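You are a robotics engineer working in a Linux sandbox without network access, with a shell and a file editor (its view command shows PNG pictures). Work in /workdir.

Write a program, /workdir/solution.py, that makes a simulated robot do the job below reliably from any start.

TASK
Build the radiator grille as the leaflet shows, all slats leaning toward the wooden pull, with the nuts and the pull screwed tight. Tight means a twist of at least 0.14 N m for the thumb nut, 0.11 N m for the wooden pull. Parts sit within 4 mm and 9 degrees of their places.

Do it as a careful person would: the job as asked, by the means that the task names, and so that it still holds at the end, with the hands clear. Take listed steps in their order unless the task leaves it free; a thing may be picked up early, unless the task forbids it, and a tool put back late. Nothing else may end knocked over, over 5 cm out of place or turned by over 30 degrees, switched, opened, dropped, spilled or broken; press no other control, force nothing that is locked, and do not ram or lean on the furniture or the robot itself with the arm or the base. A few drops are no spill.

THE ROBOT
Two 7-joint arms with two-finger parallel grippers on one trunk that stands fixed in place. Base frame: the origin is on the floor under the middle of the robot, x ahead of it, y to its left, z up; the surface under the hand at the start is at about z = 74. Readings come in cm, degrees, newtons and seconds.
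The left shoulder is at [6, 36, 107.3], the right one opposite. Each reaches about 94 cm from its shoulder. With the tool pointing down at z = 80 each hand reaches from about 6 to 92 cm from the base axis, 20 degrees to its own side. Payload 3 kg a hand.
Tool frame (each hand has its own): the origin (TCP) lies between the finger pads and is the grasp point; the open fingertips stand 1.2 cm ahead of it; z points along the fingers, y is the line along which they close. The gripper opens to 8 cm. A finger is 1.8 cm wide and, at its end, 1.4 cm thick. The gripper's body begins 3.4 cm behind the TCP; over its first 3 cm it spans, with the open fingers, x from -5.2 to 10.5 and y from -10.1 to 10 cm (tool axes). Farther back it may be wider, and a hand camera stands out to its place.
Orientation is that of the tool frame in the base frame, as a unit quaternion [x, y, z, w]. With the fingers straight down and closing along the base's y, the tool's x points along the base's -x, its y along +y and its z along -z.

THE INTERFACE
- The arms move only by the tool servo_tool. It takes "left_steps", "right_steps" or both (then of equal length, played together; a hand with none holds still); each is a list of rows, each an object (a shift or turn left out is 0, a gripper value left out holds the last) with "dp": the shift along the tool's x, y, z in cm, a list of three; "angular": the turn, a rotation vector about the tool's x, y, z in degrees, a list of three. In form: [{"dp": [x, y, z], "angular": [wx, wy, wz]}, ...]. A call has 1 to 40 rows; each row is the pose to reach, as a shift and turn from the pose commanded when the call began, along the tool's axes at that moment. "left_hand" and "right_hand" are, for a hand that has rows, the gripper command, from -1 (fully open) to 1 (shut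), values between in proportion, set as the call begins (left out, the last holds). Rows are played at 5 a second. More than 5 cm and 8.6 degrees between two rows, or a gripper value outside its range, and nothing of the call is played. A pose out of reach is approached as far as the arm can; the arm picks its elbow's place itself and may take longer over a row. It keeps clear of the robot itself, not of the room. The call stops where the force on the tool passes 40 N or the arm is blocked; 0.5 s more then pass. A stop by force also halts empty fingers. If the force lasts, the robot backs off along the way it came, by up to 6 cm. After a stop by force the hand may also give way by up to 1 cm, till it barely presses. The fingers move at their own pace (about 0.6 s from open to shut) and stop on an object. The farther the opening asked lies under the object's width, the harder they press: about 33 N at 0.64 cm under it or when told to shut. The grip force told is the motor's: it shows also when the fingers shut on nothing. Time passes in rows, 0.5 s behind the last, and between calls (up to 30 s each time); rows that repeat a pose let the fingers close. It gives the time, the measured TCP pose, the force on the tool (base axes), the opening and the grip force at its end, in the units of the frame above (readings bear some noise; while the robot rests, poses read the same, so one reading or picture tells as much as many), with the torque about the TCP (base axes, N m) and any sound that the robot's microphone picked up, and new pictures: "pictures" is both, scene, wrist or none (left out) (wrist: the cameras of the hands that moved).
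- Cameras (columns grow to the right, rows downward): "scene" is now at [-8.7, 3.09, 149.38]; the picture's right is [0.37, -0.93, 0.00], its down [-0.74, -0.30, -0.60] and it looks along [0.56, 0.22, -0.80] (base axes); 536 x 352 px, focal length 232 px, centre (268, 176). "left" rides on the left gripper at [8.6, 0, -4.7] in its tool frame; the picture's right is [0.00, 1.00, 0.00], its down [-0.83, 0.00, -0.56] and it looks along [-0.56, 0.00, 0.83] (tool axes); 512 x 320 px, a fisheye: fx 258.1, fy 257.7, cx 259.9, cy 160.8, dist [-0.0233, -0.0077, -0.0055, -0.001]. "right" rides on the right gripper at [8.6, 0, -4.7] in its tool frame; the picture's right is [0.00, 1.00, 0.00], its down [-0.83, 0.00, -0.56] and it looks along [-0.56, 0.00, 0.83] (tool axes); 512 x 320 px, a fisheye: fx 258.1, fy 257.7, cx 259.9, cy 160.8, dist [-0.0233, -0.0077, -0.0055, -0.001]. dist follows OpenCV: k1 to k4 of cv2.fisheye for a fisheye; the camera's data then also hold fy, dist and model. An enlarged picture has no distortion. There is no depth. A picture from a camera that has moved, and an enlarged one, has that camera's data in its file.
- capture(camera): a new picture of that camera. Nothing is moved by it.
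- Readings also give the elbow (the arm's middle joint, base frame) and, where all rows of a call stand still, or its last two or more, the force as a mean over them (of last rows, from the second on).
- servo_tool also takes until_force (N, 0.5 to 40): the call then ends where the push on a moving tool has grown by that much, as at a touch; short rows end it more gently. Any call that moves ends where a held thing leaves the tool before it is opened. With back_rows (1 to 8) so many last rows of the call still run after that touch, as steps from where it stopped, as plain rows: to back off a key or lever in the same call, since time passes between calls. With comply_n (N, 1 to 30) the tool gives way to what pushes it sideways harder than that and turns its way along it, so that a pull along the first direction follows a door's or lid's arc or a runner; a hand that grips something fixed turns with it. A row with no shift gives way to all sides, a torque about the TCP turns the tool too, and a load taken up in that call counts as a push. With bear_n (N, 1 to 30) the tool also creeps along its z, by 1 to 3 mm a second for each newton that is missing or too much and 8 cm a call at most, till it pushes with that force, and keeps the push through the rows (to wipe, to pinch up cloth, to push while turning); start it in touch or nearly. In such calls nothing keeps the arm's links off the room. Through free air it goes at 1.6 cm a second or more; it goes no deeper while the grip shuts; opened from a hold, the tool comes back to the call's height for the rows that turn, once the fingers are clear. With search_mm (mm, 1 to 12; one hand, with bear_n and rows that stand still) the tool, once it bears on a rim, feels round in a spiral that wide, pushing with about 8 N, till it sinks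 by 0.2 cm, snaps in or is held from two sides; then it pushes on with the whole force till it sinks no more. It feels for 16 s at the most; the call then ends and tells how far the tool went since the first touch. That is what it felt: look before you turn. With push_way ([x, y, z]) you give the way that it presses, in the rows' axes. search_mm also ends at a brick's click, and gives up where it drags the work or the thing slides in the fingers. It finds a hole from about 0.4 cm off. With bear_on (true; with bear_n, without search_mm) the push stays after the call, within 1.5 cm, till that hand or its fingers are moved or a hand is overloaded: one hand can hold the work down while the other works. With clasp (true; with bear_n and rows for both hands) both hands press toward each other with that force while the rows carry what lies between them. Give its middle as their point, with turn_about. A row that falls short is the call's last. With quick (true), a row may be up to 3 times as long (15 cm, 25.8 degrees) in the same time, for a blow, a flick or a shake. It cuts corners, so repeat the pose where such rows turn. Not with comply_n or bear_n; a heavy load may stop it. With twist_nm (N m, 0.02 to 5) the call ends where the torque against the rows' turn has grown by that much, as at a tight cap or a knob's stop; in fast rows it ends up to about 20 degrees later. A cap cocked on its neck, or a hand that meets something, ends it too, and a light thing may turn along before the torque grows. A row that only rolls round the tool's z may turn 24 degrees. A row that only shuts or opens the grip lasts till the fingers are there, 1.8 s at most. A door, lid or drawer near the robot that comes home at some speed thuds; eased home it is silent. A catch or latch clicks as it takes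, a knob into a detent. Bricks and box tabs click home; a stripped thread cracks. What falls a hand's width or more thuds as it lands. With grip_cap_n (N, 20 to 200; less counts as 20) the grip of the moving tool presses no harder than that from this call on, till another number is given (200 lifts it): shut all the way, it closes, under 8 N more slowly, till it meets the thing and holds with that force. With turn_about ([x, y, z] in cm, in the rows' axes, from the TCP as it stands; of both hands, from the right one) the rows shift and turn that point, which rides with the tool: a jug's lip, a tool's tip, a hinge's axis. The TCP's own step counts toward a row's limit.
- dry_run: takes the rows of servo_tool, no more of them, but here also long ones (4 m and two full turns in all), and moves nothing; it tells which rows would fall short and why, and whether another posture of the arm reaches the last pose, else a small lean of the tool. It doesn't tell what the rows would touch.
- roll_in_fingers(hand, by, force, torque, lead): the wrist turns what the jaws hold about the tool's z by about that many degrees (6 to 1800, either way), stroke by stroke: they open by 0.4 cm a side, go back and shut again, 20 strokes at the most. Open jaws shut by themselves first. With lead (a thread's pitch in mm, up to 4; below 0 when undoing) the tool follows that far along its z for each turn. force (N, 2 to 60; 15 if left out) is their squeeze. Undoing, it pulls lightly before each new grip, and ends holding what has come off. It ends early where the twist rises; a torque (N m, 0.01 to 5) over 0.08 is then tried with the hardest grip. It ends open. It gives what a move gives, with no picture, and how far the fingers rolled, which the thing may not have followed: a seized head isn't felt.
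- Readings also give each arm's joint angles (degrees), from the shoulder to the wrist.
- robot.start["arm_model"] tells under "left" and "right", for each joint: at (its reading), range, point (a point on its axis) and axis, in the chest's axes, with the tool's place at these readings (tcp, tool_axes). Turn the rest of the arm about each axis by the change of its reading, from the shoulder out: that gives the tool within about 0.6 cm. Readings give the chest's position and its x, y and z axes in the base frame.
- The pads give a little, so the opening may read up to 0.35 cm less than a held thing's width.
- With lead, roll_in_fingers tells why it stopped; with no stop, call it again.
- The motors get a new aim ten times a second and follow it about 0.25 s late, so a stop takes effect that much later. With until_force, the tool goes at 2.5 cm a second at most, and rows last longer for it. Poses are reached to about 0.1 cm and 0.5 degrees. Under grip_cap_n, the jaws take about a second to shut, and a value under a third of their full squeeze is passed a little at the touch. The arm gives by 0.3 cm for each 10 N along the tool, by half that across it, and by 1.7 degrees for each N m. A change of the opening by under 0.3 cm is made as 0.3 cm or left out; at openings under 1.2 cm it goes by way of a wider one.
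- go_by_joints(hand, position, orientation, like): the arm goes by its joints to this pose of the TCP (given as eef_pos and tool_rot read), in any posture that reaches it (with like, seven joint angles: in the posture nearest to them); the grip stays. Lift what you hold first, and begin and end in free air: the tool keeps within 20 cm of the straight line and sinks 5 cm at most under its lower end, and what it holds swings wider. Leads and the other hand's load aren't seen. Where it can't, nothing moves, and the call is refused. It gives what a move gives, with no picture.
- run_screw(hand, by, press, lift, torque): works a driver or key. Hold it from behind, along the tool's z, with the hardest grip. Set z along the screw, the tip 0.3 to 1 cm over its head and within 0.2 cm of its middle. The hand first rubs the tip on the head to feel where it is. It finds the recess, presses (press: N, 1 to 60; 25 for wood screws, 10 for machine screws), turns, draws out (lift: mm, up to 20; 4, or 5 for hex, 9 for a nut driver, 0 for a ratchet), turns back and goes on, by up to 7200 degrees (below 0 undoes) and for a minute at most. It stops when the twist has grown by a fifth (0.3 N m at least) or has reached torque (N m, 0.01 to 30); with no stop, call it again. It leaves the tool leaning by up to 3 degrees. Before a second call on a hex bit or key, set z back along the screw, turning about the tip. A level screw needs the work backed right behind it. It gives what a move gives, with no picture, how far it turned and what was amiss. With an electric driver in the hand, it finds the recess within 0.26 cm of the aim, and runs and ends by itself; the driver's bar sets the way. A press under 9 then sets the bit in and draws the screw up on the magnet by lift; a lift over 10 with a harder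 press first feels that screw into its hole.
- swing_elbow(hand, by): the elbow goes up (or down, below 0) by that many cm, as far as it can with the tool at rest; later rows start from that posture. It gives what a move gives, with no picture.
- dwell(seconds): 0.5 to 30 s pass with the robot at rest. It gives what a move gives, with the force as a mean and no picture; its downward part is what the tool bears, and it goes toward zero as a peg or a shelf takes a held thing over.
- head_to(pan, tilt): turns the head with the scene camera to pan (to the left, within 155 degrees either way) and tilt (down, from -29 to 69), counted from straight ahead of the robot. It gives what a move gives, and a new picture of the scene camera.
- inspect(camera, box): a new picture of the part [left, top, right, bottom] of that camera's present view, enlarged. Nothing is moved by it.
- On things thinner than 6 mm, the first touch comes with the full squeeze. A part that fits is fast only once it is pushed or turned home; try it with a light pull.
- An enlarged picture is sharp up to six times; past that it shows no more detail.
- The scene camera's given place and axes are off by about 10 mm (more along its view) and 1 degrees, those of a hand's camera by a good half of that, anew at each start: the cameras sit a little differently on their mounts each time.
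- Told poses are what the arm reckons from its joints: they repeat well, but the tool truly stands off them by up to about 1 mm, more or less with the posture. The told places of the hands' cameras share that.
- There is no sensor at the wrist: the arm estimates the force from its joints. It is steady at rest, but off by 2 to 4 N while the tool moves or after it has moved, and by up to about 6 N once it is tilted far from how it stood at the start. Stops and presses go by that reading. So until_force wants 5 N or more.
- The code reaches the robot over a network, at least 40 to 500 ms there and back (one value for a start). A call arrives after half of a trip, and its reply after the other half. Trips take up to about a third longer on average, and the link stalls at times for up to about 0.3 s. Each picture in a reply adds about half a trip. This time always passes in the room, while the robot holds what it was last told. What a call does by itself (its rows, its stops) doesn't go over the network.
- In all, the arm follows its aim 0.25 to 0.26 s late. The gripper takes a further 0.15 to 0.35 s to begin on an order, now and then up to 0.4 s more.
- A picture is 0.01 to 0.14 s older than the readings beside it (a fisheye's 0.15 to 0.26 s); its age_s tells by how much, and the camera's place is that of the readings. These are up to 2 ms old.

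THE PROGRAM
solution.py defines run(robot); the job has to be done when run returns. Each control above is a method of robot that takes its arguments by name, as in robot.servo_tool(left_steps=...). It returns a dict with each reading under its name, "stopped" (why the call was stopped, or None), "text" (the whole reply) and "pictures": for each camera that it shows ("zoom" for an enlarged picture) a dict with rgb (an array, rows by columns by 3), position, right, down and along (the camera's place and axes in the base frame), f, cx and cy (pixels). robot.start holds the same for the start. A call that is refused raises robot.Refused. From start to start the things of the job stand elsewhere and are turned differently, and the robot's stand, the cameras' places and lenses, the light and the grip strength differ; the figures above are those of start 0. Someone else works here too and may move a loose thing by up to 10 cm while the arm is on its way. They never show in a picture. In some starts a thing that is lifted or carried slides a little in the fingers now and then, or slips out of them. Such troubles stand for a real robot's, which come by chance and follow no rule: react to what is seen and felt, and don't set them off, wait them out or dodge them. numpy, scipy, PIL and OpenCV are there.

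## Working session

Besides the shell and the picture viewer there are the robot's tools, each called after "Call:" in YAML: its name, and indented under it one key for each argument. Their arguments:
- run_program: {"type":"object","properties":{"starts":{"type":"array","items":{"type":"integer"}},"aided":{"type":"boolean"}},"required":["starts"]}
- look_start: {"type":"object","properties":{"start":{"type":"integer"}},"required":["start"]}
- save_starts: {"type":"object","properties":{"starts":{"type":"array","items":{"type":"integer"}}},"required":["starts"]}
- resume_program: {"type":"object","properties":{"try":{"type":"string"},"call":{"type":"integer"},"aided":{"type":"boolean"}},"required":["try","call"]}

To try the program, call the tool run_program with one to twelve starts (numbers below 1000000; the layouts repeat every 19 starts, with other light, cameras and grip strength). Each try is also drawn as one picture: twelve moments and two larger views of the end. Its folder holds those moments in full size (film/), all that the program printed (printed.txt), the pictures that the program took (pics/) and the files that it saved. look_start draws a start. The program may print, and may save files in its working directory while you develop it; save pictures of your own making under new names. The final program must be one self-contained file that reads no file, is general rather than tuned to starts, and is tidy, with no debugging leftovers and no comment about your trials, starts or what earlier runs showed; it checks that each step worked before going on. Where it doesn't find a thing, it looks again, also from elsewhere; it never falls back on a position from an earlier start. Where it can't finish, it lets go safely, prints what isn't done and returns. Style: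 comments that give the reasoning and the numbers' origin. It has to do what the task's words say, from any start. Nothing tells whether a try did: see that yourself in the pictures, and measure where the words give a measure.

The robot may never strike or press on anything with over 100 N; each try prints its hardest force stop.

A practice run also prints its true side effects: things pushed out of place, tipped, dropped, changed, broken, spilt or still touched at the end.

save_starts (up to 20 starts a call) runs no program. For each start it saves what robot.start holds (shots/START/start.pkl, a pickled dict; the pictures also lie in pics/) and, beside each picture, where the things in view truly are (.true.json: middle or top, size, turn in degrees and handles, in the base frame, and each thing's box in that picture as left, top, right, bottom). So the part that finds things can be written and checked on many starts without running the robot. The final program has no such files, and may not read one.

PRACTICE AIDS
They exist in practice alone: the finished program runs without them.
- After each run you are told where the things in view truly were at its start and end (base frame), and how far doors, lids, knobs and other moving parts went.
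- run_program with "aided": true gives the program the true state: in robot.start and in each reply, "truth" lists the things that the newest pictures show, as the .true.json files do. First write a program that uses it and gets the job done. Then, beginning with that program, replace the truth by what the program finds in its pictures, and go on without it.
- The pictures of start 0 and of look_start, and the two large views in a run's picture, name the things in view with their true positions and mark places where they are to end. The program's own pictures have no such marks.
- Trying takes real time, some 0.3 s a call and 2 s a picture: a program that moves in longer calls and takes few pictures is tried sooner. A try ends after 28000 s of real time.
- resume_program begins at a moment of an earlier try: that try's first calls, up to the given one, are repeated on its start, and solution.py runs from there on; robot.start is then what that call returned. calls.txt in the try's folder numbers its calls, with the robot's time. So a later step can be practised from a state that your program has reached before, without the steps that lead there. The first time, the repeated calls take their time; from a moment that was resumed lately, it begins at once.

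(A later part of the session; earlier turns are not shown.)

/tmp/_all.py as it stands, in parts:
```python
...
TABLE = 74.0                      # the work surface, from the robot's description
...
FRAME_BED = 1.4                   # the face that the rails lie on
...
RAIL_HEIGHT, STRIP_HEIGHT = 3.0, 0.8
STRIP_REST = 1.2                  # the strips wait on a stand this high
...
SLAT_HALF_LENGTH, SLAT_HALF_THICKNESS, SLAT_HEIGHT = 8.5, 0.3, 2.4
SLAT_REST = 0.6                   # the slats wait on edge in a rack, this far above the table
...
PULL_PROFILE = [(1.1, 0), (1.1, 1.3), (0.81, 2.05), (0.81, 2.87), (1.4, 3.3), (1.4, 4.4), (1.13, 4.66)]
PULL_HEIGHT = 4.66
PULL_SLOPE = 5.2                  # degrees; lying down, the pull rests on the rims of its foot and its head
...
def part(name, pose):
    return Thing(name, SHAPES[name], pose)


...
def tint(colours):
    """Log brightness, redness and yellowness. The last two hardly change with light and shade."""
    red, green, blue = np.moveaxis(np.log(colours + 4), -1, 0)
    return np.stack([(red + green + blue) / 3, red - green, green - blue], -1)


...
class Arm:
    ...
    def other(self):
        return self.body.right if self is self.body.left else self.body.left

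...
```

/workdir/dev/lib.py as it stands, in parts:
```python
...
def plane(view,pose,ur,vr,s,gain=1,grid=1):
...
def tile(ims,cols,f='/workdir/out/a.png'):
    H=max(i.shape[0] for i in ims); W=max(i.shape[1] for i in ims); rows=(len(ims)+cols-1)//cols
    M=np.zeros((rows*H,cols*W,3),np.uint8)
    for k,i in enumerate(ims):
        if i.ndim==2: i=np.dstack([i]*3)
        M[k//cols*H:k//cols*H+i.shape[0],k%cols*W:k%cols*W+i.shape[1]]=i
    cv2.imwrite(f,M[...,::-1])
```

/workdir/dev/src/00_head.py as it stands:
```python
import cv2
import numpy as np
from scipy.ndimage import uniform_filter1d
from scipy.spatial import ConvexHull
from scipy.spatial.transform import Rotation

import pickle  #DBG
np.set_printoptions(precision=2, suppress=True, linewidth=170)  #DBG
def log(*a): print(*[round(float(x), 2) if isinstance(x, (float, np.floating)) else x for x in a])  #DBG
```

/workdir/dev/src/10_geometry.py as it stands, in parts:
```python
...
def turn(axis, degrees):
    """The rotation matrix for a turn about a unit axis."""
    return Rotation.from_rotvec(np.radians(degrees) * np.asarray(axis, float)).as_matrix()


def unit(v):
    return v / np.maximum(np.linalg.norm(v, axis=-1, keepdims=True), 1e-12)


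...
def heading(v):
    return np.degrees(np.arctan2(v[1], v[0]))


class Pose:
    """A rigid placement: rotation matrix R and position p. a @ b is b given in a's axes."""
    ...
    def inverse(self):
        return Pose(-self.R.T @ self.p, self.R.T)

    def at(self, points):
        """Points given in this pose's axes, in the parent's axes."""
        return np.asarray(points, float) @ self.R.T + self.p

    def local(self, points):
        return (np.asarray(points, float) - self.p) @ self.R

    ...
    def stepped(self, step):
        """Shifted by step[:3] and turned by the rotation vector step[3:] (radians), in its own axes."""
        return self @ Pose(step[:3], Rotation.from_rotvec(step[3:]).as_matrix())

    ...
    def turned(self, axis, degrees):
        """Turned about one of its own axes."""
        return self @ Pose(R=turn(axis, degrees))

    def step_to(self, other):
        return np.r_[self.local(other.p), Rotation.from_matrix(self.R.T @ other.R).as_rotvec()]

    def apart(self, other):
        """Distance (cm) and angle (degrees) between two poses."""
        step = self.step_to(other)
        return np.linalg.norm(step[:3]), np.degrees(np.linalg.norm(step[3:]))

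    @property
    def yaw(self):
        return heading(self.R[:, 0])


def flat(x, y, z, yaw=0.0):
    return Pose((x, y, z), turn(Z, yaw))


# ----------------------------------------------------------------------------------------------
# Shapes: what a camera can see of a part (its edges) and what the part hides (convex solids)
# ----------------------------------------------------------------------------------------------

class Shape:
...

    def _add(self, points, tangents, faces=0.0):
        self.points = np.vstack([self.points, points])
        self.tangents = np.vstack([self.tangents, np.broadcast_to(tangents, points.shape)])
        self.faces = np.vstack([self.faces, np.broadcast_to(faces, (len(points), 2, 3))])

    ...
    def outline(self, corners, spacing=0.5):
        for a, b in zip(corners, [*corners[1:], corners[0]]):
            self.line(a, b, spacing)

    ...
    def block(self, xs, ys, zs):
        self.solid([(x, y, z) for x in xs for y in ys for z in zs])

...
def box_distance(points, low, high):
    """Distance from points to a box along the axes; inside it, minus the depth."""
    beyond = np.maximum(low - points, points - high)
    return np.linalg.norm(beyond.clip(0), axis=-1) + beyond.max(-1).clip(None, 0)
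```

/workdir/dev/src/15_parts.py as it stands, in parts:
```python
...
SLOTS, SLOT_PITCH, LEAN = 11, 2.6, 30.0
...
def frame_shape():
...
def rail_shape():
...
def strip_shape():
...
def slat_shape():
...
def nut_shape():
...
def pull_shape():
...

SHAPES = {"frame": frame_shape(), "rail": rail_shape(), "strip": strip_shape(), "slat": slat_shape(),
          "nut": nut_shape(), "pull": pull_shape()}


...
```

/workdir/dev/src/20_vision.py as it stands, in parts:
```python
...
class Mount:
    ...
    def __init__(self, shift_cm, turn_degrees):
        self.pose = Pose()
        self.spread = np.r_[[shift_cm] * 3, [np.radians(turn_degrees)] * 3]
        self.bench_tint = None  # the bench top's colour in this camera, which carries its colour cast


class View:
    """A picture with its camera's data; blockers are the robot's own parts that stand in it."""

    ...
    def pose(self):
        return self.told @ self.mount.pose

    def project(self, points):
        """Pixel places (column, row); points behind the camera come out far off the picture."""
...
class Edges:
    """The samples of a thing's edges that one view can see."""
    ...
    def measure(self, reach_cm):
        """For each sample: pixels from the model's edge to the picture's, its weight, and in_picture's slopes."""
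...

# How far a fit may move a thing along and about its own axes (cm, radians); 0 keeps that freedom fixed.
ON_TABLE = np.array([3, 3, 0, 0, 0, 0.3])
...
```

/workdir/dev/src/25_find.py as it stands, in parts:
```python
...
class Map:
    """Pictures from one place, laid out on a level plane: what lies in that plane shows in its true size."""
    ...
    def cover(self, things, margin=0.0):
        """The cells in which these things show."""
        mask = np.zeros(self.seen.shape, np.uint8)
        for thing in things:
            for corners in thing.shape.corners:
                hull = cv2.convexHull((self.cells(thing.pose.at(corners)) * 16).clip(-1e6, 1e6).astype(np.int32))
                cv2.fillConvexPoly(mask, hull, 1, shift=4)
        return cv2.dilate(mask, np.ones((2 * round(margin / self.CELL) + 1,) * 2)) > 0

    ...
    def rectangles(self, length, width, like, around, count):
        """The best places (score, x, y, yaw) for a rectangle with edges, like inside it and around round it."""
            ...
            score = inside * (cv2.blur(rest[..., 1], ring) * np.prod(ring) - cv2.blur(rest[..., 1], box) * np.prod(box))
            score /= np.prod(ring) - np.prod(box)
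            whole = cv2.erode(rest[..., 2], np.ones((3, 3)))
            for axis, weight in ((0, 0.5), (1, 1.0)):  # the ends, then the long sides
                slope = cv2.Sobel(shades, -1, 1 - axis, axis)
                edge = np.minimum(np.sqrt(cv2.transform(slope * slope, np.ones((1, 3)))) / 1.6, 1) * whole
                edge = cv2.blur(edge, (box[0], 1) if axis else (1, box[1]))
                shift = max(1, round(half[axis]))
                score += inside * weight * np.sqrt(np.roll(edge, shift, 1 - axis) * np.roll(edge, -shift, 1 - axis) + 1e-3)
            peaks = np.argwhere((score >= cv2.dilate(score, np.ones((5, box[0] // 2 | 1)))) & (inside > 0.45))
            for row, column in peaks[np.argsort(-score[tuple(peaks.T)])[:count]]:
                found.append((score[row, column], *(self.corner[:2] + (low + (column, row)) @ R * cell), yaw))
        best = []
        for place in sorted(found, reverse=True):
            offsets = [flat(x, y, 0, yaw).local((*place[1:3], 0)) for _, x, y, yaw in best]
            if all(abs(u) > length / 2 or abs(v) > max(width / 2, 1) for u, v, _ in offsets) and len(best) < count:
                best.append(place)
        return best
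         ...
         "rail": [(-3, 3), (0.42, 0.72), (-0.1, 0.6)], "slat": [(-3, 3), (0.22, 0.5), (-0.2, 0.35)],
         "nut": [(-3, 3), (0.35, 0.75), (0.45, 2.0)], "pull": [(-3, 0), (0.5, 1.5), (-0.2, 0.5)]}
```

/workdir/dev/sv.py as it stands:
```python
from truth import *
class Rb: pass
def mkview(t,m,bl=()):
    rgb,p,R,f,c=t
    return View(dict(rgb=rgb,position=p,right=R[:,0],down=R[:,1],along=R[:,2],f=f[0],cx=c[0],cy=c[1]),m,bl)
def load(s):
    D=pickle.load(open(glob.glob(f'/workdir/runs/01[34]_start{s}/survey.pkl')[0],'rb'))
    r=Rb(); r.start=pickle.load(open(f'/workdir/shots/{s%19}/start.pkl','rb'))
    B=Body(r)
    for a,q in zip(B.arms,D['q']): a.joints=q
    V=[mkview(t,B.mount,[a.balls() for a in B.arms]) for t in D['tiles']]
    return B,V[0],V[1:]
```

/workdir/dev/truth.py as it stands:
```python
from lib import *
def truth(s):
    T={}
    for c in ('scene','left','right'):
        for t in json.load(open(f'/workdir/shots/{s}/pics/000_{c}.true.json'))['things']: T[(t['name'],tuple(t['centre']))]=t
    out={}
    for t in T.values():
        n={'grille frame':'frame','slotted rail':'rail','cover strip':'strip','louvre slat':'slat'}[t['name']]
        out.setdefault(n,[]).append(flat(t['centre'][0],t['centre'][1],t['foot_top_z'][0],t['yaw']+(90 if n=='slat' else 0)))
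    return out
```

```bash
cd /workdir; python3 - <<'E'
s=open('dev/src/20_vision.py').read()
i=s.index("# How far a fit may move a thing")
s=s[:i]+'''# How far a fit may move a thing along and about three axes (cm, radians); 0 keeps that freedom fixed.
FIXED = np.zeros(6)
ON_TABLE = np.array([3, 3, 0, 0, 0, 0.3])
LEVEL = np.array([3, 3, 1, 0, 0, 0.3])
FREE = np.array([3, 3, 3, 0.3, 0.3, 0.3])
# How far from the model's edges (cm) a fit looks for the picture's, round by round.
ROUGH = (0.8, 0.6, 0.4, 0.3, 0.2, 0.15, 0.1)
FINE = (0.35, 0.25, 0.15, 0.1, 0.1)


class Group:
    """Things that a fit moves as one, along and about the axes of a pivot (or the base's, at the first thing)."""

    def __init__(self, things, spread, pivot=None):
        self.things, self.spread = things, spread
        self.pose = self.anchor = pivot or Pose(things[0].pose.p)
        self.places = [self.pose.inverse() @ thing.pose for thing in things]

    def step(self, step):
        self.pose = self.pose.stepped(step)
        for thing, place in zip(self.things, self.places):
            thing.pose = self.pose @ place


def fit(views, groups, others=(), mounts=(), reaches=FINE):
    """Moves groups of things, and camera mounts, till the shapes' edges lie on those in the pictures.

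    Each round looks for edges within one of the reaches and solves a robust least-squares problem.
    Returns, for each group, the share of its visible edge samples that have an edge where they should.
    """
    movers = [*groups, *mounts]
    things = list(dict.fromkeys([*(thing for group in groups for thing in group.things), *others]))
    prior = 1 / np.maximum(np.concatenate([mover.spread for mover in movers]), 1e-7) ** 2
    for round_, reach in enumerate(reaches):
        if round_ % 3 == 0:  # what hides what changes little from round to round
            all_edges = [(k, Edges(view, thing, [other for other in things if other is not thing]))
                         for view in views for k, group in enumerate(groups) for thing in group.things]
        rows, gaps, weights, scales, owners = [], [], [], [], []
        for k, edges in all_edges:
            if len(edges.points) < 3:
                continue
            gap, weight, slopes = edges.measure(reach)
            row, view, points = np.zeros((len(gap), len(prior))), edges.view, edges.thing.pose.at(edges.points)
            for mover, axes, sign in ((groups[k], groups[k].pose, 1), (view.mount, view.pose, -1)):
                if mover in movers:
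                    own, column = slopes @ axes.R, 6 * movers.index(mover)
                    row[:, column:column + 6] = sign * np.c_[own, np.cross(axes.local(points), own)]
            # Gaps are judged in cm at the thing, but never finer than the pixels allow.
            per_cm = np.maximum(np.linalg.norm(slopes, axis=1), 1e-6)
            sigma = np.hypot(0.02 * per_cm, 0.4)
            rows.append(row / sigma[:, None])
            gaps.append(gap / sigma)
            weights.append(weight)
            scales.append(np.maximum(reach * per_cm / 4, 0.6) / sigma)
            owners.append(np.full(len(gap), k))
        if not rows:
            return [0.0] * len(groups)
        rows, gaps, weights, scales, owners = map(np.concatenate, (rows, gaps, weights, scales, owners))
        moved = np.concatenate([mover.anchor.step_to(mover.pose) for mover in movers])
        step = np.zeros(len(prior))
        for widen in (3, 2, 1, 1, 1):
            # Neighbouring samples share their errors, so about ten of them count as one against the prior.
            w = 0.1 * weights / (1 + ((gaps - rows @ step) / (scales * widen)) ** 2) ** 2
            step = np.linalg.solve(rows.T @ (rows * w[:, None]) + np.diag(prior), rows.T @ (w * gaps) - prior * moved)
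        for k, mover in enumerate(movers):
            mover.step(step[6 * k:6 * k + 6])
    hit = (weights > 0.2) * (np.abs(gaps - rows @ step) < 2.2)
    return [hit[owners == k].mean() if (owners == k).sum() >= 12 else 0.0 for k in range(len(groups))]


def align(views, sightings, group):
    """First guess of a camera's mount: it has to bring each view's own sighting of a thing to one true place."""
    mount, thing = views[0].mount, group.things[0]
    corners = np.vstack(thing.shape.corners)[::16]
    wanted = [view.project(pose.at(corners)) for view, pose in zip(views, sightings)]
    spread = np.r_[mount.spread, group.spread]

    def misses(scaled):
        mount.pose, group.pose = mount.anchor, group.anchor
        mount.step((scaled * spread)[:6])
        group.step((scaled * spread)[6:])
        shown = [view.project(thing.pose.at(corners)) - pixels for view, pixels in zip(views, wanted)]
        return np.r_[np.ravel(shown) / 3, scaled]

    misses(least_squares(misses, np.zeros(12), loss="soft_l1").x)
'''
s=s.replace('''        self.pose = Pose()
        self.spread = np.r_''','''        self.pose = self.anchor = Pose()
        self.spread = np.r_''').replace('''which carries its colour cast
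''','''which carries its colour cast

    def step(self, step):
        self.pose = self.pose.stepped(step)
''')
open('dev/src/20_vision.py','w').write(s)
s=open('dev/src/00_head.py').read()
s=s.replace("from scipy.spatial import ConvexHull","from scipy.optimize import least_squares\nfrom scipy.spatial import ConvexHull")
open('dev/src/00_head.py','w').write(s)
s=open('dev/src/25_find.py').read()
s+='''
# The ways a part can rest: the length and width of what shows from above, that face's height over the
# bench, and the part's pose against the middle of its footprint.
LYING_PULL = Pose((-PULL_HEIGHT / 2, 0, PULL_PROFILE[0][0]), turn(Y, 90 - PULL_SLOPE))
RESTS = {
    "frame": [(29.4, 11.0, FRAME_BED, Pose())],  # its window
    "rail": [(35, 2.2, 3.0, Pose())],
    "strip": [(35, 2.2, STRIP_REST + STRIP_HEIGHT, Pose((0, 0, STRIP_REST)))],
    "slat": [(17, 0.5, SLAT_REST + SLAT_HEIGHT, Pose((0, 0, SLAT_REST)))],
    "nut": [(2.0, 2.0, 0.8, Pose())],
    "pull": [(4.7, 2.4, 1.25, LYING_PULL)],
}


def sightings(name, views, area, known, count, rests=None):
    """Looks for parts of one kind among what the known things don't account for. Returns (share, thing), best first."""
    found = []
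    for length, width, height, resting in rests or RESTS[name]:
        plan = Map(views, TABLE + height, area)
        explained = plan.cover(known)
        like, around = plan.like(name) * ~explained, plan.bare | explained | ~plan.seen
        if name == "frame":
            like, around = plan.bare * cv2.dilate(like, np.ones((61, 61))), like
        for score, x, y, yaw in plan.rectangles(length, width, like, around, count):
            trials = []
            for flip in (0, 180) if name in ("rail", "pull") else (0,):
                thing = part(name, flat(x, y, TABLE, yaw + flip) @ resting)
                trials.append((fit(views, [Group([thing], FREE if name == "frame" else ON_TABLE)], known, reaches=ROUGH)[0], thing))
            share, thing = max(trials, key=lambda trial: trial[0])
            thing.score, thing.trials = score, [t[0] for t in trials]  #DBG
            found.append((share, thing))
    return sorted(found, key=lambda trial: -trial[0])
'''
open('dev/src/25_find.py','w').write(s)
E
cat > /tmp/a.py <<'E'
import sys,time; sys.path.insert(0,'/workdir/dev')
from sv import *
AREA=((18,-40),(92,78))
for s in map(int,sys.argv[1:]):
    B,W,V=load(s); T=truth(s%19); t=time.time()
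    (q,fr),=sightings('frame',V,AREA,[],1)
    tf=part('frame',T['frame'][0]); tf.pose=tf.pose.turned(Z,180*round((fr.pose.yaw-tf.pose.yaw)/180))
    align([W],[fr.pose],Group([tf],FIXED)); q2=fit(V,[Group([tf],FIXED)],mounts=[B.mount])
    print(s,'frame %.2f %.2f'%(q,q2[0]),B.mount.pose.p,'%.1fs'%(time.time()-t))
    known=[tf]
    for name,n in (('strip',2),('rail',2),('slat',11),('pull',1),('nut',4)):
        t=time.time(); F=sightings(name,V,AREA,known,n+2); out=[]
        for q,th in F:
            e=min([np.linalg.norm(th.pose.p-p.p) for p in T[name]]) if name in T else -1
            out.append('%.2f/%.2f:%s'%(q,th.score,'%.1f'%e if e>=0 else th.pose.p[:2].round().astype(int))+(' %.2f'%min(th.trials) if len(th.trials)>1 else '')+(' y%d'%th.pose.yaw if name=='rail' else ''))
        print('   ',name,'%.0fs'%(time.time()-t),' | '.join(out))
        known+=[th for q,th in F[:n]]
E
(python3 /tmp/a.py 19 20 21 22 > /tmp/o1 & python3 /tmp/a.py 26 27 30 34 >/tmp/o2; wait; cat /tmp/o1 /tmp/o2)
```

```text
19 frame 0.98 0.98 [-0.247 -0.061 -0.621] 1.1s
    strip 1s 1.00/1.58:0.1 | 1.00/1.55:0.1
    rail 2s 0.96/1.45:0.1 0.73 y-90 | 0.69/0.97:7.6 0.53 y94 | 0.58/0.91:17.5 0.56 y-96 | 0.57/1.31:1.8 0.57 y89
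    slat 1s 0.92/1.70:0.1 | 0.92/1.88:0.1 | 0.90/1.64:0.1 | 0.90/1.68:0.1 | 0.90/1.64:0.1 | 0.89/1.63:0.1 | 0.88/1.71:0.2 | 0.88/1.71:0.1 | 0.87/1.71:0.2 | 0.87/1.70:0.1 | 0.64/1.78:59.0 | 0.55/1.71:56.0 | 0.39/1.44:97.7
    pull 0s 0.91/1.50:[69  9] 0.65 | 0.68/1.40:[ 46 -30] 0.50 | 0.63/1.12:[84 13] 0.56
    nut 0s 0.98/1.67:[85  3] | 0.97/1.67:[ 56 -12] | 0.91/1.81:[ 33 -10] | 0.84/1.68:[38 -9] | 0.62/1.12:[ 24 -12] | 0.58/1.19:[ 52 -31]
20 frame 0.95 0.95 [-0.842 -0.199 -0.012] 1.0s
    strip 1s 0.87/1.02:0.2 | 0.76/1.32:0.2
    rail 1s 0.94/1.19:0.1 0.62 y-87 | 0.94/1.35:0.2 0.60 y-88 | 0.51/1.31:1.6 0.45 y-88 | 0.38/0.92:2.2 0.38 y-87
    slat 1s 0.93/1.51:0.1 | 0.90/1.55:0.2 | 0.90/1.55:0.2 | 0.90/1.51:0.2 | 0.89/1.53:0.2 | 0.88/1.53:0.3 | 0.87/1.46:59.2 | 0.87/1.51:0.3 | 0.86/1.52:0.3 | 0.83/1.54:0.2 | 0.83/1.53:0.2 | 0.57/1.64:0.2 | 0.40/1.38:60.3
    pull 0s 0.95/1.62:[ 50 -26] 0.48 | 0.53/1.03:[84 17] 0.49 | 0.45/1.12:[ 29 -18] 0.43
    nut 0s 0.99/1.64:[ 71 -20] | 0.99/1.64:[ 77 -16] | 0.97/1.67:[74  0] | 0.86/1.86:[ 37 -22] | 0.64/0.58:[88 -7] | 0.52/0.58:[75 49]
21 frame 0.99 0.99 [-0.613 -0.377 -1.331] 1.1s
    strip 1s 1.00/1.57:0.1 | 0.99/1.57:0.2
    rail 1s 0.95/1.41:0.0 0.73 y-90 | 0.91/1.48:0.1 0.77 y-98 | 0.60/1.17:1.2 0.58 y80 | 0.56/1.23:2.1 0.51 y-91
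    slat 1s 0.92/1.68:0.1 | 0.92/1.85:0.1 | 0.92/1.65:0.1 | 0.90/1.68:0.2 | 0.89/1.65:0.2 | 0.89/1.66:0.2 | 0.88/1.68:0.1 | 0.88/1.64:0.2 | 0.87/1.61:0.2 | 0.87/1.67:0.2 | 0.63/2.29:56.8 | 0.58/1.37:60.2 | 0.45/1.80:61.8
    pull 0s 0.87/1.64:[ 43 -20] 0.62 | 0.78/1.49:[ 46 -35] 0.57 | 0.74/1.06:[80 14] 0.60
    nut 0s 0.98/1.69:[ 60 -14] | 0.97/1.67:[ 52 -14] | 0.83/1.82:[ 33 -12] | 0.79/1.70:[32  6] | 0.74/0.51:[73  9] | 0.48/1.33:[ 52 -36]
22 frame 0.86 0.87 [ 0.563 -1.839  0.601] 0.9s
    strip 1s 1.00/1.44:0.1 | 0.90/1.67:0.2 | 0.52/0.94:18.6 | 0.41/0.75:18.6
    rail 1s 0.77/1.27:0.4 0.63 y-91 | 0.73/1.35:0.3 0.65 y-90 | 0.46/0.84:2.0 0.44 y89 | 0.46/0.81:16.8 0.45 y-86
    slat 1s 0.93/1.43:57.6 | 0.92/1.77:0.7 | 0.88/1.62:1.1 | 0.88/1.64:1.1 | 0.86/1.64:0.9 | 0.85/1.67:0.7 | 0.84/1.62:0.8 | 0.83/1.56:1.2 | 0.82/1.66:0.9 | 0.82/1.60:0.8 | 0.80/1.63:0.7 | 0.76/1.61:0.8 | 0.61/1.47:15.4
    pull 0s 0.91/1.41:[ 78 -23] 0.68 | 0.70/1.04:[82 12] 0.63 | 0.61/1.11:[85 -4] 0.60
    nut 0s 0.98/1.70:[ 45 -31] | 0.97/1.79:[69 14] | 0.94/1.67:[ 56 -27] | 0.88/1.69:[ 46 -25] | 0.74/0.60:[20 36] | 0.63/0.60:[81 25]
26 frame 0.99 0.99 [-0.125 -0.472 -0.041] 1.0s
    strip 1s 1.00/1.50:0.1 | 0.99/1.54:0.2
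    rail 2s 0.92/1.45:0.1 0.70 y-88 | 0.80/1.04:1.3 0.56 y94 | 0.61/1.19:2.3 0.55 y-88 | 0.53/0.96:5.5 0.51 y93
    slat 1s 0.97/1.61:0.2 | 0.95/1.82:0.0 | 0.95/1.55:0.1 | 0.93/1.58:0.1 | 0.91/1.66:0.1 | 0.90/1.65:0.2 | 0.89/1.64:0.2 | 0.89/1.62:0.1 | 0.88/1.65:0.1 | 0.84/1.56:0.1 | 0.81/1.56:0.1 | 0.66/1.46:61.3 | 0.58/1.41:1.5
    pull 0s 0.92/1.63:[ 50 -18] 0.66 | 0.76/1.61:[ 41 -35] 0.47 | 0.60/1.08:[80  5] 0.58
    nut 0s 0.97/1.70:[67 21] | 0.86/1.74:[ 41 -18] | 0.79/1.78:[ 33 -14] | 0.78/1.90:[ 26 -17] | 0.42/0.51:[ 49 -37] | 0.41/1.30:[ 48 -36]
27 frame 0.99 0.99 [-0.043 -1.021 -0.622] 0.8s
    strip 1s 0.96/1.40:0.1 | 0.93/1.66:0.0 | 0.55/0.93:19.0 | 0.48/0.85:17.9
    rail 1s 0.96/1.41:0.1 0.70 y-87 | 0.96/1.48:0.0 0.65 y-88 | 0.46/0.94:1.8 0.41 y-88 | 0.40/0.79:42.0 0.35 y-102
    slat 1s 0.92/1.71:0.1 | 0.92/1.70:0.0 | 0.89/1.88:0.0 | 0.88/1.71:0.0 | 0.88/1.67:0.0 | 0.87/1.60:56.9 | 0.86/1.73:0.0 | 0.86/1.73:0.1 | 0.85/1.72:0.1 | 0.83/1.69:0.0 | 0.64/1.31:1.4 | 0.60/1.35:57.9 | 0.56/1.32:1.3
    pull 0s 0.74/1.07:[78 15] 0.64 | 0.60/1.01:[38 45] 0.52 | 0.58/1.78:[ 69 -19] 0.49
    nut 0s 0.98/1.61:[ 69 -24] | 0.97/1.85:[ 39 -27] | 0.97/1.70:[ 53 -26] | 0.85/1.85:[ 28 -27] | 0.70/0.87:[20 35] | 0.56/0.57:[71 35]
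30 frame 0.63 0.97 [-0.648 -0.464  1.384] 1.0s
    strip 1s 0.80/1.39:0.1 | 0.76/1.76:0.1 | 0.24/0.58:22.7 | 0.18/0.55:11.1
    rail 1s 0.93/1.38:0.1 0.61 y-91 | 0.92/1.40:0.1 0.62 y-94 | 0.47/1.23:1.9 0.40 y-92 | 0.47/1.08:1.5 0.39 y-97
    slat 1s 0.96/1.56:0.1 | 0.94/1.55:0.1 | 0.92/1.53:0.1 | 0.90/1.59:0.1 | 0.87/1.58:0.0 | 0.86/1.58:0.1 | 0.86/1.46:0.1 | 0.85/1.61:0.1 | 0.82/1.61:0.1 | 0.76/1.57:0.0 | 0.65/1.69:0.2 | 0.60/1.37:1.2 | 0.55/1.42:1.4
    pull 0s 0.90/1.63:[ 59 -29] 0.43 | 0.57/1.05:[83 -1] 0.53 | 0.49/1.04:[80 16] 0.45
    nut 0s 0.98/1.64:[ 66 -28] | 0.94/1.96:[ 33 -30] | 0.87/1.90:[ 32 -19] | 0.87/1.75:[ 40 -30] | 0.65/0.66:[ 24 -23] | 0.58/0.59:[ 20 -19]
34 frame 0.88 0.96 [ 0.363  0.817 -0.029] 1.1s
    strip 1s 1.00/1.49:0.1 | 1.00/1.47:0.1 | 0.50/1.02:19.7 | 0.49/0.93:18.2
    rail 2s 0.95/1.27:0.2 0.74 y-92 | 0.92/1.36:0.1 0.69 y-89 | 0.59/1.34:2.3 0.57 y-89 | 0.51/0.96:2.1 0.43 y-94
    slat 1s 0.94/1.60:0.2 | 0.94/1.58:0.2 | 0.94/1.57:0.1 | 0.94/1.56:0.1 | 0.93/1.56:0.1 | 0.92/1.55:0.1 | 0.87/1.54:0.2 | 0.87/1.57:0.2 | 0.87/1.57:0.1 | 0.85/1.58:0.1 | 0.75/1.79:0.2 | 0.52/1.82:57.0 | 0.51/1.89:59.9
    pull 0s 0.94/1.56:[73 13] 0.64 | 0.66/1.27:[ 25 -11] 0.62 | 0.61/1.35:[ 51 -30] 0.55
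    nut 0s 0.98/1.61:[ 74 -12] | 0.97/1.65:[ 58 -14] | 0.93/1.81:[ 46 -14] | 0.87/1.81:[ 36 -19] | 0.55/0.91:[ 64 -31] | 0.55/1.08:[ 58 -31]
```

```bash
cd /workdir; cat > /tmp/a.py <<'E'
import sys,time; sys.path.insert(0,'/workdir/dev')
from sv import *
AREA=((18,-40),(92,78))
ims=[]
for s in range(19,38):
    B,W,V=load(s); T=truth(s%19); t=time.time()
    (q,fr),=sightings('frame',V,AREA,[],1)
    tf=part('frame',T['frame'][0]); tf.pose=tf.pose.turned(Z,180*round((fr.pose.yaw-tf.pose.yaw)/180))
    align([W],[fr.pose],Group([tf],FIXED)); q2=fit(V,[Group([tf],FIXED)],mounts=[B.mount],reaches=ROUGH)
    pickle.dump((B.mount.pose.p,B.mount.pose.R,B.mount.bench_tint),open(f'/workdir/out/sm{s}.pkl','wb'))
    tt=tint(cv2.GaussianBlur(W.rgb,(0,0),0.7))-B.mount.bench_tint
    m=((tt[...,1]>0.2)&(tt[...,0]>0.0)&(tt[...,2]<0.1)).astype(np.uint8)
    n,lab,st,cen=cv2.connectedComponentsWithStats(m)
    out=[]
    for k in np.argsort(-st[1:,4])[:2]+1:
        h=cv2.convexHull(np.argwhere(lab==k)[:,::-1].astype(np.int32)); ap=cv2.approxPolyDP(h,4,True)[:,0]
        if len(ap)!=4: continue
        ap=ap[np.argsort(ap[:,1]-0.15*ap[:,0])]; rays=np.c_[(ap+0.5-W.centre)/W.focal,np.ones(4)]@W.pose.R.T; e=W.pose.p
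        foot=[e+r*(74-e[2])/r[2] for r in rays[2:]]; foot.sort(key=lambda p:p[1]); top=sorted(rays[:2],key=lambda r:r[1]/r[0])
        d=unit(foot[1]-foot[0]); tp=[e+r*((f-e)@d)/(r@d) for r,f in zip(top,foot)]
        # the top edge is as long as the foot and level
        w=np.linalg.norm(foot[1]-foot[0]); a,b=[r/-r[2] for r in top]; k_=w/np.linalg.norm(a-b); mid=e+k_*(a+b)/2-(foot[0]+foot[1])/2
        out.append('foot %s %s w %.1f up %.1f back %.1f lean %.0f'%(foot[0][:2].round(),foot[1][:2].round(),w,mid[2],mid@np.cross(d,Z),np.degrees(np.arctan2(mid@np.cross(d,Z),mid[2]))))
    print(s,'%.2f %.2f'%(q,q2[0]),' || '.join(out))
E
python3 /tmp/a.py
```

```text
19 0.98 0.98 foot [75.  8.] [74. 50.] w 42.0 up 25.7 back 14.8 lean 30
20 0.95 0.95 foot [ 79. -11.] [81. 30.] w 41.2 up 27.2 back 12.1 lean 24
21 0.99 0.99 foot [71.  2.] [72. 44.] w 41.3 up 27.0 back 13.0 lean 26
22 0.86 0.99 foot [ 76. -12.] [78. 29.] w 41.3 up 27.1 back 12.3 lean 24
23 0.96 0.96 
24 0.97 0.97 foot [ 76. -23.] [74. 19.] w 41.5 up 27.1 back 12.9 lean 25
25 0.94 0.94 
26 0.99 0.99 foot [72. -5.] [72. 37.] w 41.4 up 27.6 back 11.9 lean 23
27 0.99 0.99 foot [68. -3.] [68. 39.] w 41.5 up 26.9 back 13.7 lean 27
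28 0.99 0.99 foot [75. 10.] [75. 51.] w 41.3 up 26.3 back 14.4 lean 29
29 0.99 0.99 foot [ 78. -14.] [78. 27.] w 41.2 up 26.7 back 13.1 lean 26
30 0.63 0.97 foot [74. -9.] [76. 32.] w 41.1 up 27.2 back 12.0 lean 24
31 0.99 0.99 foot [71. -7.] [66. 34.] w 41.2 up 27.1 back 13.0 lean 26
32 0.95 0.95 foot [ 86. -14.] [83. 26.] w 40.8 up 27.4 back 10.3 lean 21
33 0.87 0.95 
34 0.88 0.96 
35 0.96 0.96 foot [75. -5.] [74. 37.] w 41.3 up 27.0 back 12.4 lean 25
36 0.94 0.94 
37 0.96 0.96 foot [-15.  50.] [-20.  70.] w 20.1 up 33.3 back 5.3 lean 9
```

```bash
cd /workdir; cat > /tmp/a.py <<'E'
import sys,time; sys.path.insert(0,'/workdir/dev')
from sv import *
ims=[]
for s,c in ((26,(46,-28)),(20,(50,-33))):
    B,W,V=load(s); p,R,B.mount.bench_tint=pickle.load(open(f'/workdir/out/sm{s}.pkl','rb')); B.mount.pose=Pose(p,R)
    print(W.pose.p)
    v=V[0]; az=heading(np.array([*c,0])-W.pose.p)
    ims.append(plane(v,flat(0,0,74,-90),(-c[1]-14,-c[1]+12),(c[0]-18,c[0]+14),22,1.5,2))
tile(ims,2)
E
python3 /tmp/a.py
```

```text
[ -7.696   2.314 150.194]
[ -8.042   2.942 149.997]
```

View /workdir/out/a.png

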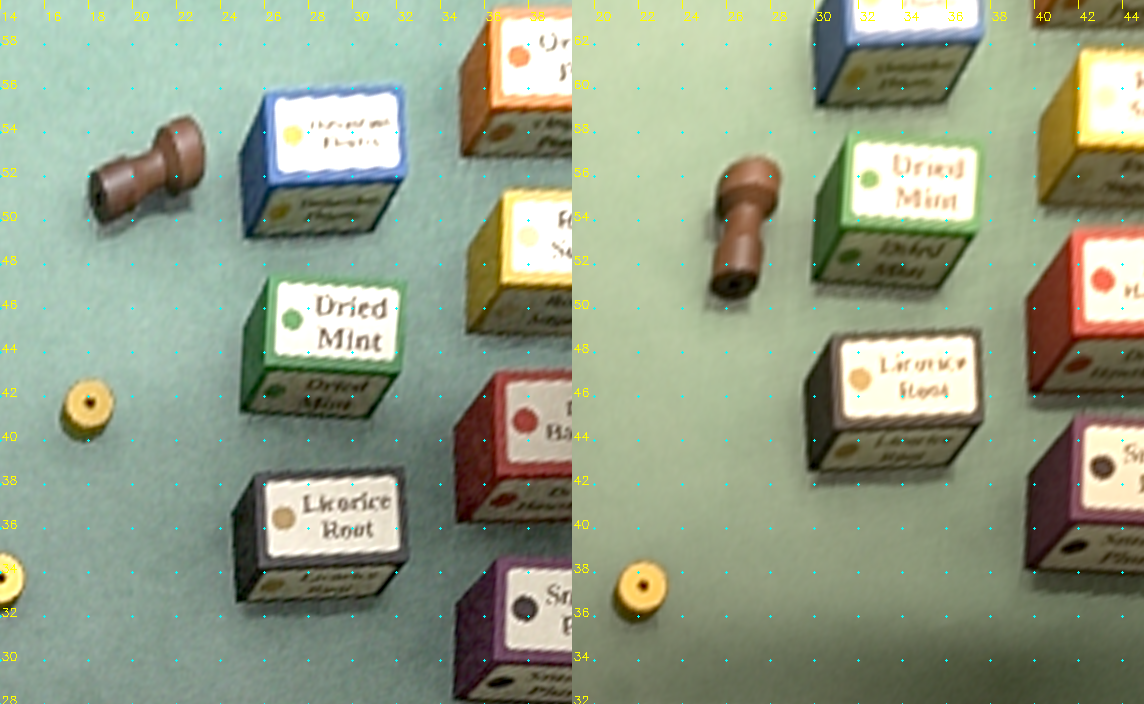

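```bash
cd /workdir; python3 - <<'E'
s=open('dev/src/15_parts.py').read()
s=s.replace('''SHAPES = {"frame": frame_shape(), "rail": rail_shape(), "strip": strip_shape(), "slat": slat_shape(),
          "nut": nut_shape(), "pull": pull_shape()}
''','''def leaflet_shape():
    """An A3 sheet; its origin is the middle of its foot, and x points behind it."""
    shape = Shape()
    shape.block((0, 0.3), (-21, 21), (0, 29.7))
    shape.outline([(0, -21, 0), (0, 21, 0), (0, 21, 29.7), (0, -21, 29.7)], 1.0)
    return shape


SHAPES = {"frame": frame_shape(), "rail": rail_shape(), "strip": strip_shape(), "slat": slat_shape(),
          "nut": nut_shape(), "pull": pull_shape(), "leaflet": leaflet_shape()}
''')
open('dev/src/15_parts.py','w').write(s)
s=open('dev/src/25_find.py').read()
s=s.replace('''"pull": [(-3, 0), (0.5, 1.5), (-0.2, 0.5)]}''','''"pull": [(-3, 0.1), (0.45, 1.5), (-0.2, 0.5)],
         "leaflet": [(0, 3), (0.22, 0.5), (-0.4, 0.03)]}''')
i=s.index("def sightings(")
s=s[:i]+'''def sightings(name, views, area, known, count, rests=None):
    """Looks for parts of one kind in what the known things leave unexplained.

    Returns up to count things, the surest first; sureness is the share of a thing's edges that
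    show times the share of its outline that has its colour.
    """
    found = []
    for length, width, height, resting in rests or RESTS[name]:
        plan = Map(views, TABLE + height, area)
        hidden = plan.cover(known) | ~plan.seen
        like, around = np.where(hidden, 0.3, plan.like(name)), plan.bare | hidden
        inside = plan.bare * cv2.dilate(like, np.ones((61, 61))) if name == "frame" else like
        for score, x, y, yaw in plan.rectangles(length, width, inside, like if name == "frame" else around, count + 2):
            trials = []
            for shift, twist in DOUBTS.get(name, [(0, 0)]):
                thing = part(name, flat(x, y, TABLE, yaw + twist).moved(shift) @ resting)
                spread = FREE if name == "frame" else ON_TABLE
                share, = fit(views, [Group([thing], spread)], known, reaches=ROUGH)
                shown = plan.cover([thing], -0.25) & ~hidden
                ring = plan.cover([thing], 1.0) & ~plan.cover([thing], 0.5)
                if shown.sum() >= 8:
                    thing.sureness = share * like[shown].mean() * (around[ring].mean() if length < 10 else 1)
                    thing.score, thing.share = score, share  #DBG
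                    trials.append(thing)
            found += sorted(trials, key=lambda thing: -thing.sureness)[:1]
    kept = []
    for thing in sorted(found, key=lambda thing: -thing.sureness):
        if not any(overlap(thing, other) for other in kept):
            kept.append(thing)
    return kept[:count]


def overlap(a, b):
    """Whether two sightings claim the same room: the middle line of one runs through the other."""
    low, high = b.shape.bounds
    return box_distance(b.pose.local(a.pose.at(a.shape.spine)), low, high).min() < 0.3


def find_leaflets(views):
    """Large sheets of paper that stand on the bench. The foot of each is its long side toward the robot."""
    plan = Map(views, TABLE, ((45, -90), (115, 80)))
    paper = cv2.morphologyEx((plan.like("leaflet") > 0.5).astype(np.uint8), cv2.MORPH_CLOSE, np.ones((3, 3)))
    count, labels, stats, _ = cv2.connectedComponentsWithStats(cv2.morphologyEx(paper, cv2.MORPH_OPEN, np.ones((4, 4))))
    leaflets = []
    for label in np.flatnonzero(stats[:, cv2.CC_STAT_AREA] * plan.CELL ** 2 > 80)[1:]:
        hull = cv2.convexHull(plan.points[labels == label][:, :2].astype(np.float32), clockwise=True)
        corners = cv2.approxPolyDP(hull, 0.8, True)[:, 0]
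        sides = np.roll(corners, -1, 0) - corners
        k = (sides[:, 1] - np.abs(sides[:, 0])).argmax()
        # If only a part of the foot shows, it is the part nearer the middle of the view.
        along = unit(sides[k])
        ends = sorted([corners[k] + 21 * along, corners[k] + sides[k] - 21 * along], key=lambda end: -abs(end[1] - 15))
        foot = flat(*ends[0], TABLE, heading(along) - 90)
        leaflets.append(part("leaflet", foot.turned(Y, LEAFLET_LEAN)))
        fit(views, [Group(leaflets[-1:], np.array([1, 1, 0, 0, 0.03, 0.05]), foot)], reaches=ROUGH)
    return leaflets


def bench_edges(views, area):
    """Where the bench top ends toward the robot (x) and on the left (y)."""
    plan = Map(views, TABLE, area)
    top = cv2.morphologyEx(plan.bare.astype(np.uint8), cv2.MORPH_OPEN, np.ones((5, 5)))
    _, labels, stats, _ = cv2.connectedComponentsWithStats(top)
    wide = np.flatnonzero(stats[:, cv2.CC_STAT_AREA] * plan.CELL ** 2 > 200)[1:]
    top = np.isin(labels, wide)
    fronts = [row[on, 0].min() for row, on in zip(plan.points, top) if on.sum() > 40]
    lefts = [column[on, 1].max() for column, on in zip(plan.points.swapaxes(0, 1), top.T) if on.sum() > 40]
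    return np.median(fronts), np.percentile(lefts, 80)
'''
s=s.replace('''

def sightings(''','''# What the outline from above leaves open, as shifts and turns to try: a rail's slots repeat, and rail
# and pull each have a front and a back.
DOUBTS = {"rail": [(shift, twist) for shift in (0, -SLOT_PITCH, SLOT_PITCH) for twist in (0, 180)],
          "pull": [(0, twist) for twist in (0, -20, 20, 180, 160, 200)]}
LEAFLET_LEAN = 25.0


def sightings(''',1)
s=s.replace('''        return cv2.dilate(mask, np.ones((2 * round(margin / self.CELL) + 1,) * 2)) > 0''','''        brush = np.ones((2 * round(abs(margin) / self.CELL) + 1,) * 2)
        return (cv2.dilate if margin > 0 else cv2.erode)(mask, brush) > 0''')
s=s.replace('''                score += inside * weight * np.sqrt(np.roll(edge, shift, 1 - axis) * np.roll(edge, -shift, 1 - axis) + 1e-3)
''','''                one, other = np.roll(edge, shift, 1 - axis), np.roll(edge, -shift, 1 - axis)
                score += inside * weight * (np.minimum(one, other) * 0.7 + np.maximum(one, other) * 0.3)
''')
open('dev/src/25_find.py','w').write(s)
s=open('dev/src/10_geometry.py').read()
s=s.replace('''    def _add(self, points''','''    @property
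    def bounds(self):
        corners = np.vstack(self.corners)
        return corners.min(0), corners.max(0)

    @property
    def spine(self):
        """Points along the middle line of its longest way."""
        low, high = self.bounds
        longest = np.diag(high - low)[(high - low).argmax()]
        return (low + high) / 2 + np.outer(np.linspace(-0.45, 0.45, 9), longest)

    def _add(self, points''')
open('dev/src/10_geometry.py','w').write(s)
E
cat > dev/svtest.py <<'E'
import sys,time; sys.path.insert(0,'/workdir/dev')
from sv import *
AREA=((18,-40),(92,78))
for s in map(int,sys.argv[1:]):
    B,W,V=load(s); T=truth(s%19); t=time.time()
    p,R,B.mount.bench_tint=pickle.load(open(f'/workdir/out/sm{s}.pkl','rb')); B.mount.pose=Pose(p,R)
    tf=part('frame',T['frame'][0]); L=find_leaflets([W,*V])
    line='%d edges %s leaflets %s'%(s,np.round(bench_edges([W,*V],((10,-40),(92,90))),1),[(l.pose.p[:2].round(1).tolist(),round(l.pose.yaw),round(np.degrees(np.arccos(l.pose.R[2,2])))) for l in L])
    known=[tf,*L]
    for name,n in (('strip',2),('rail',2),('slat',11),('pull',1),('nut',4)):
        F=sightings(name,V,AREA,known,n+1); good=[];bad=[]
        for k,th in enumerate(F):
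            ok=min([np.linalg.norm(th.pose.p-p.p) for p in T[name]])<0.7 and (name!='rail' or th.pose.yaw<0) if name in T else k<n
            (good if ok else bad).append(th)
        su=[t_.sureness for t_ in good]
        line+='\n    %s %d %.2f..%.2f'%(name,len(good),min(su+[9]),max(su+[0]))+''.join(' !%.2f@%s'%(t_.sureness,t_.pose.p[:2].round().astype(int)) for t_ in bad if t_.sureness>0.25)+''.join(' ?%.2f@%s'%(t_.sureness,t_.pose.p[:2].round().astype(int)) for t_ in good if t_.sureness<0.55)
        known+=good
    print(line.replace('\n   ',' |'),'%.0fs'%(time.time()-t))
E
(python3 dev/svtest.py $(seq 19 28) > /tmp/o1 & python3 dev/svtest.py $(seq 29 37) >/tmp/o2; wait; cat /tmp/o1 /tmp/o2)
```

```text
19 edges [26.8 73.2] leaflets [([74.5, -44.1], 0, 27), ([73.8, 28.0], 2, 26)] | strip 2 0.85..0.86 | rail 2 0.84..0.86 !0.28@[36 27] | slat 10 0.69..0.81 !0.35@[40  1] !0.26@[40  4] | pull 1 0.74..0.74 !0.56@[40 60] | nut 4 0.74..0.89 !0.32@[ 24 -12] 6s
20 edges [31.5 63.2] leaflets [([79.3, -54.1], 0, 27), ([78.7, 9.0], -3, 25)] | strip 2 0.48..0.50 ?0.50@[ 53 -15] ?0.48@[53 -9] | rail 2 0.63..0.81 | slat 11 0.41..0.65 !0.76@[ 51 -11] ?0.41@[73 48] | pull 1 0.76..0.76 !0.47@[43 49] | nut 4 0.76..0.84 5s
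21 edges [26.2 68. ] leaflets [([74.4, -49.1], 0, 27), ([70.8, 22.8], -1, 26)] | strip 2 0.81..0.84 | rail 2 0.79..0.81 | slat 10 0.72..0.81 !0.32@[47 -1] | pull 1 0.77..0.77 !0.53@[38 52] | nut 4 0.75..0.82 6s
22 edges [26.2 58.2] leaflets [([74.7, -59.0], 0, 27), ([75.9, 8.4], -3, 26)] | strip 2 0.72..0.75 | rail 2 0.66..0.68 | slat 11 0.66..0.86 !0.32@[ 49 -15] | pull 1 0.73..0.73 !0.57@[38 47] | nut 4 0.76..0.94 6s
23 edges [31.8 63.2] leaflets [([80.4, -53.9], 1, 27), ([79.2, 25.0], 5, 26)] | strip 2 0.69..0.76 | rail 2 0.71..0.86 | slat 11 0.65..0.80 | pull 1 0.73..0.73 !0.51@[36 49] | nut 4 0.70..0.83 6s
24 edges [26.  58.2] leaflets [([74.2, -59.1], 0, 26), ([74.6, -1.6], 2, 26)] | strip 2 0.65..0.73 | rail 2 0.76..0.77 | slat 11 0.70..0.81 !0.94@[ 48 -13] | pull 1 0.73..0.73 !0.51@[37 46] | nut 4 0.70..0.79 5s
25 edges [35.5 63.2] leaflets [([84.5, -54.0], 0, 26), ([85.8, 11.3], -6, 25)] | strip 2 0.70..0.71 | rail 2 0.74..0.83 !0.29@[46 13] | slat 11 0.59..0.80 !0.64@[57 -9] | pull 1 0.67..0.67 !0.45@[51 48] | nut 4 0.72..0.78 6s
26 edges [21.8 68. ] leaflets [([69.5, -49.3], 0, 25), ([71.2, 15.7], 0, 26)] | strip 2 0.83..0.83 | rail 2 0.84..0.86 | slat 11 0.63..0.94 !0.26@[43 -6] | pull 1 0.76..0.76 !0.54@[38 59] | nut 4 0.76..0.79 6s
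27 edges [21.2 58.2] leaflets [([69.8, -59.2], 0, 28), ([67.9, 17.6], 3, 26)] | strip 2 0.74..0.77 | rail 2 0.74..0.82 | slat 9 0.64..0.84 !0.86@[ 41 -14] !0.60@[ 42 -16] | pull 1 0.79..0.79 !0.57@[37 40] | nut 4 0.75..0.91 5s
28 edges [26.  68.2] leaflets [([75.1, -49.0], 0, 27), ([74.5, 30.2], -1, 26)] | strip 2 0.74..0.77 | rail 2 0.88..0.88 !0.29@[34 22] | slat 11 0.78..0.96 | pull 1 0.82..0.82 !0.56@[38 54] | nut 4 0.76..0.81 5s
29 edges [26.  58.2] leaflets [([74.5, -59.2], 0, 28), ([77.4, 6.7], 0, 26)] | strip 2 0.75..0.84 | rail 2 0.81..0.82 | slat 11 0.69..0.95 !0.74@[ 48 -14] | pull 1 0.79..0.79 !0.49@[42 47] | nut 4 0.75..0.81 6s
30 edges [26.5 58.2] leaflets [([74.5, -59.0], 0, 26), ([74.0, 11.8], -3, 26)] | strip 2 0.62..0.65 | rail 2 0.79..0.83 | slat 11 0.60..0.92 | pull 1 0.73..0.73 !0.44@[44 36] | nut 4 0.78..0.91 5s
31 edges [21.8 63.2] leaflets [([69.5, -54.1], 0, 27), ([68.3, 13.2], 7, 26)] | strip 2 0.67..0.72 | rail 2 0.75..0.82 | slat 11 0.61..0.82 !0.87@[43 -9] | pull 1 0.65..0.65 !0.59@[39 49] | nut 4 0.76..0.81 !0.31@[ 19 -19] 6s
32 edges [35.6 63.2] leaflets [([84.3, -54.1], 0, 27), ([83.6, 6.0], 5, 25)] | strip 1 0.43..0.43 ?0.43@[ 59 -13] | rail 2 0.54..0.71 !0.42@[59 -8] ?0.54@[44 23] | slat 11 0.56..0.88 !0.45@[45 23] | pull 1 0.79..0.79 !0.44@[43 -8] | nut 4 0.74..0.81 !0.38@[77 -8] 6s
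33 edges [35.5 68.2] leaflets [([84.5, -49.1], 0, 27), ([84.4, 32.7], -9, 27)] | strip 2 0.53..0.58 ?0.53@[67 -4] | rail 2 0.65..0.72 !0.32@[46 21] | slat 11 0.66..0.83 !0.26@[64 -8] | pull 1 0.68..0.68 !0.47@[40 51] | nut 4 0.71..0.82 !0.31@[ 34 -17] 6s
34 edges [31.  73.2] leaflets [([75.9, -102.8], 2, 25), ([80.0, -44.0], 0, 26), ([80.9, 33.1], -4, 26)] | strip 2 0.77..0.78 | rail 2 0.70..0.84 !0.42@[42 25] | slat 11 0.72..0.87 !0.53@[45 23] | pull 1 0.50..0.50 !0.45@[ 25 -11] ?0.50@[74 14] | nut 4 0.73..0.80 6s
35 edges [26.  63.2] leaflets [([74.5, -54.1], 0, 27), ([74.3, 15.7], 2, 26)] | strip 2 0.68..0.71 | rail 2 0.74..0.79 | slat 11 0.68..0.95 !0.36@[49 -9] | pull 1 0.67..0.67 !0.43@[39 46] | nut 4 0.73..0.85 5s
36 edges [35.8 73.2] leaflets [([82.6, -103.2], 4, 25), ([85.3, -43.8], 0, 26), ([83.0, 17.7], 3, 26)] | strip 2 0.80..0.84 | rail 2 0.83..0.83 | slat 7 0.82..0.94 !0.56@[49 21] | pull 1 0.58..0.58 !0.34@[38 52] | nut 4 0.71..0.81 6s
37 edges [31.2 63.2] leaflets [([79.3, -54.2], 0, 27), ([81.7, 9.1], -1, 26)] | strip 2 0.71..0.72 | rail 2 0.72..0.85 | slat 11 0.76..0.90 !0.42@[ 55 -10] | pull 1 0.75..0.75 !0.53@[43 44] | nut 4 0.70..0.82 !0.30@[ 29 -20] 6s
```

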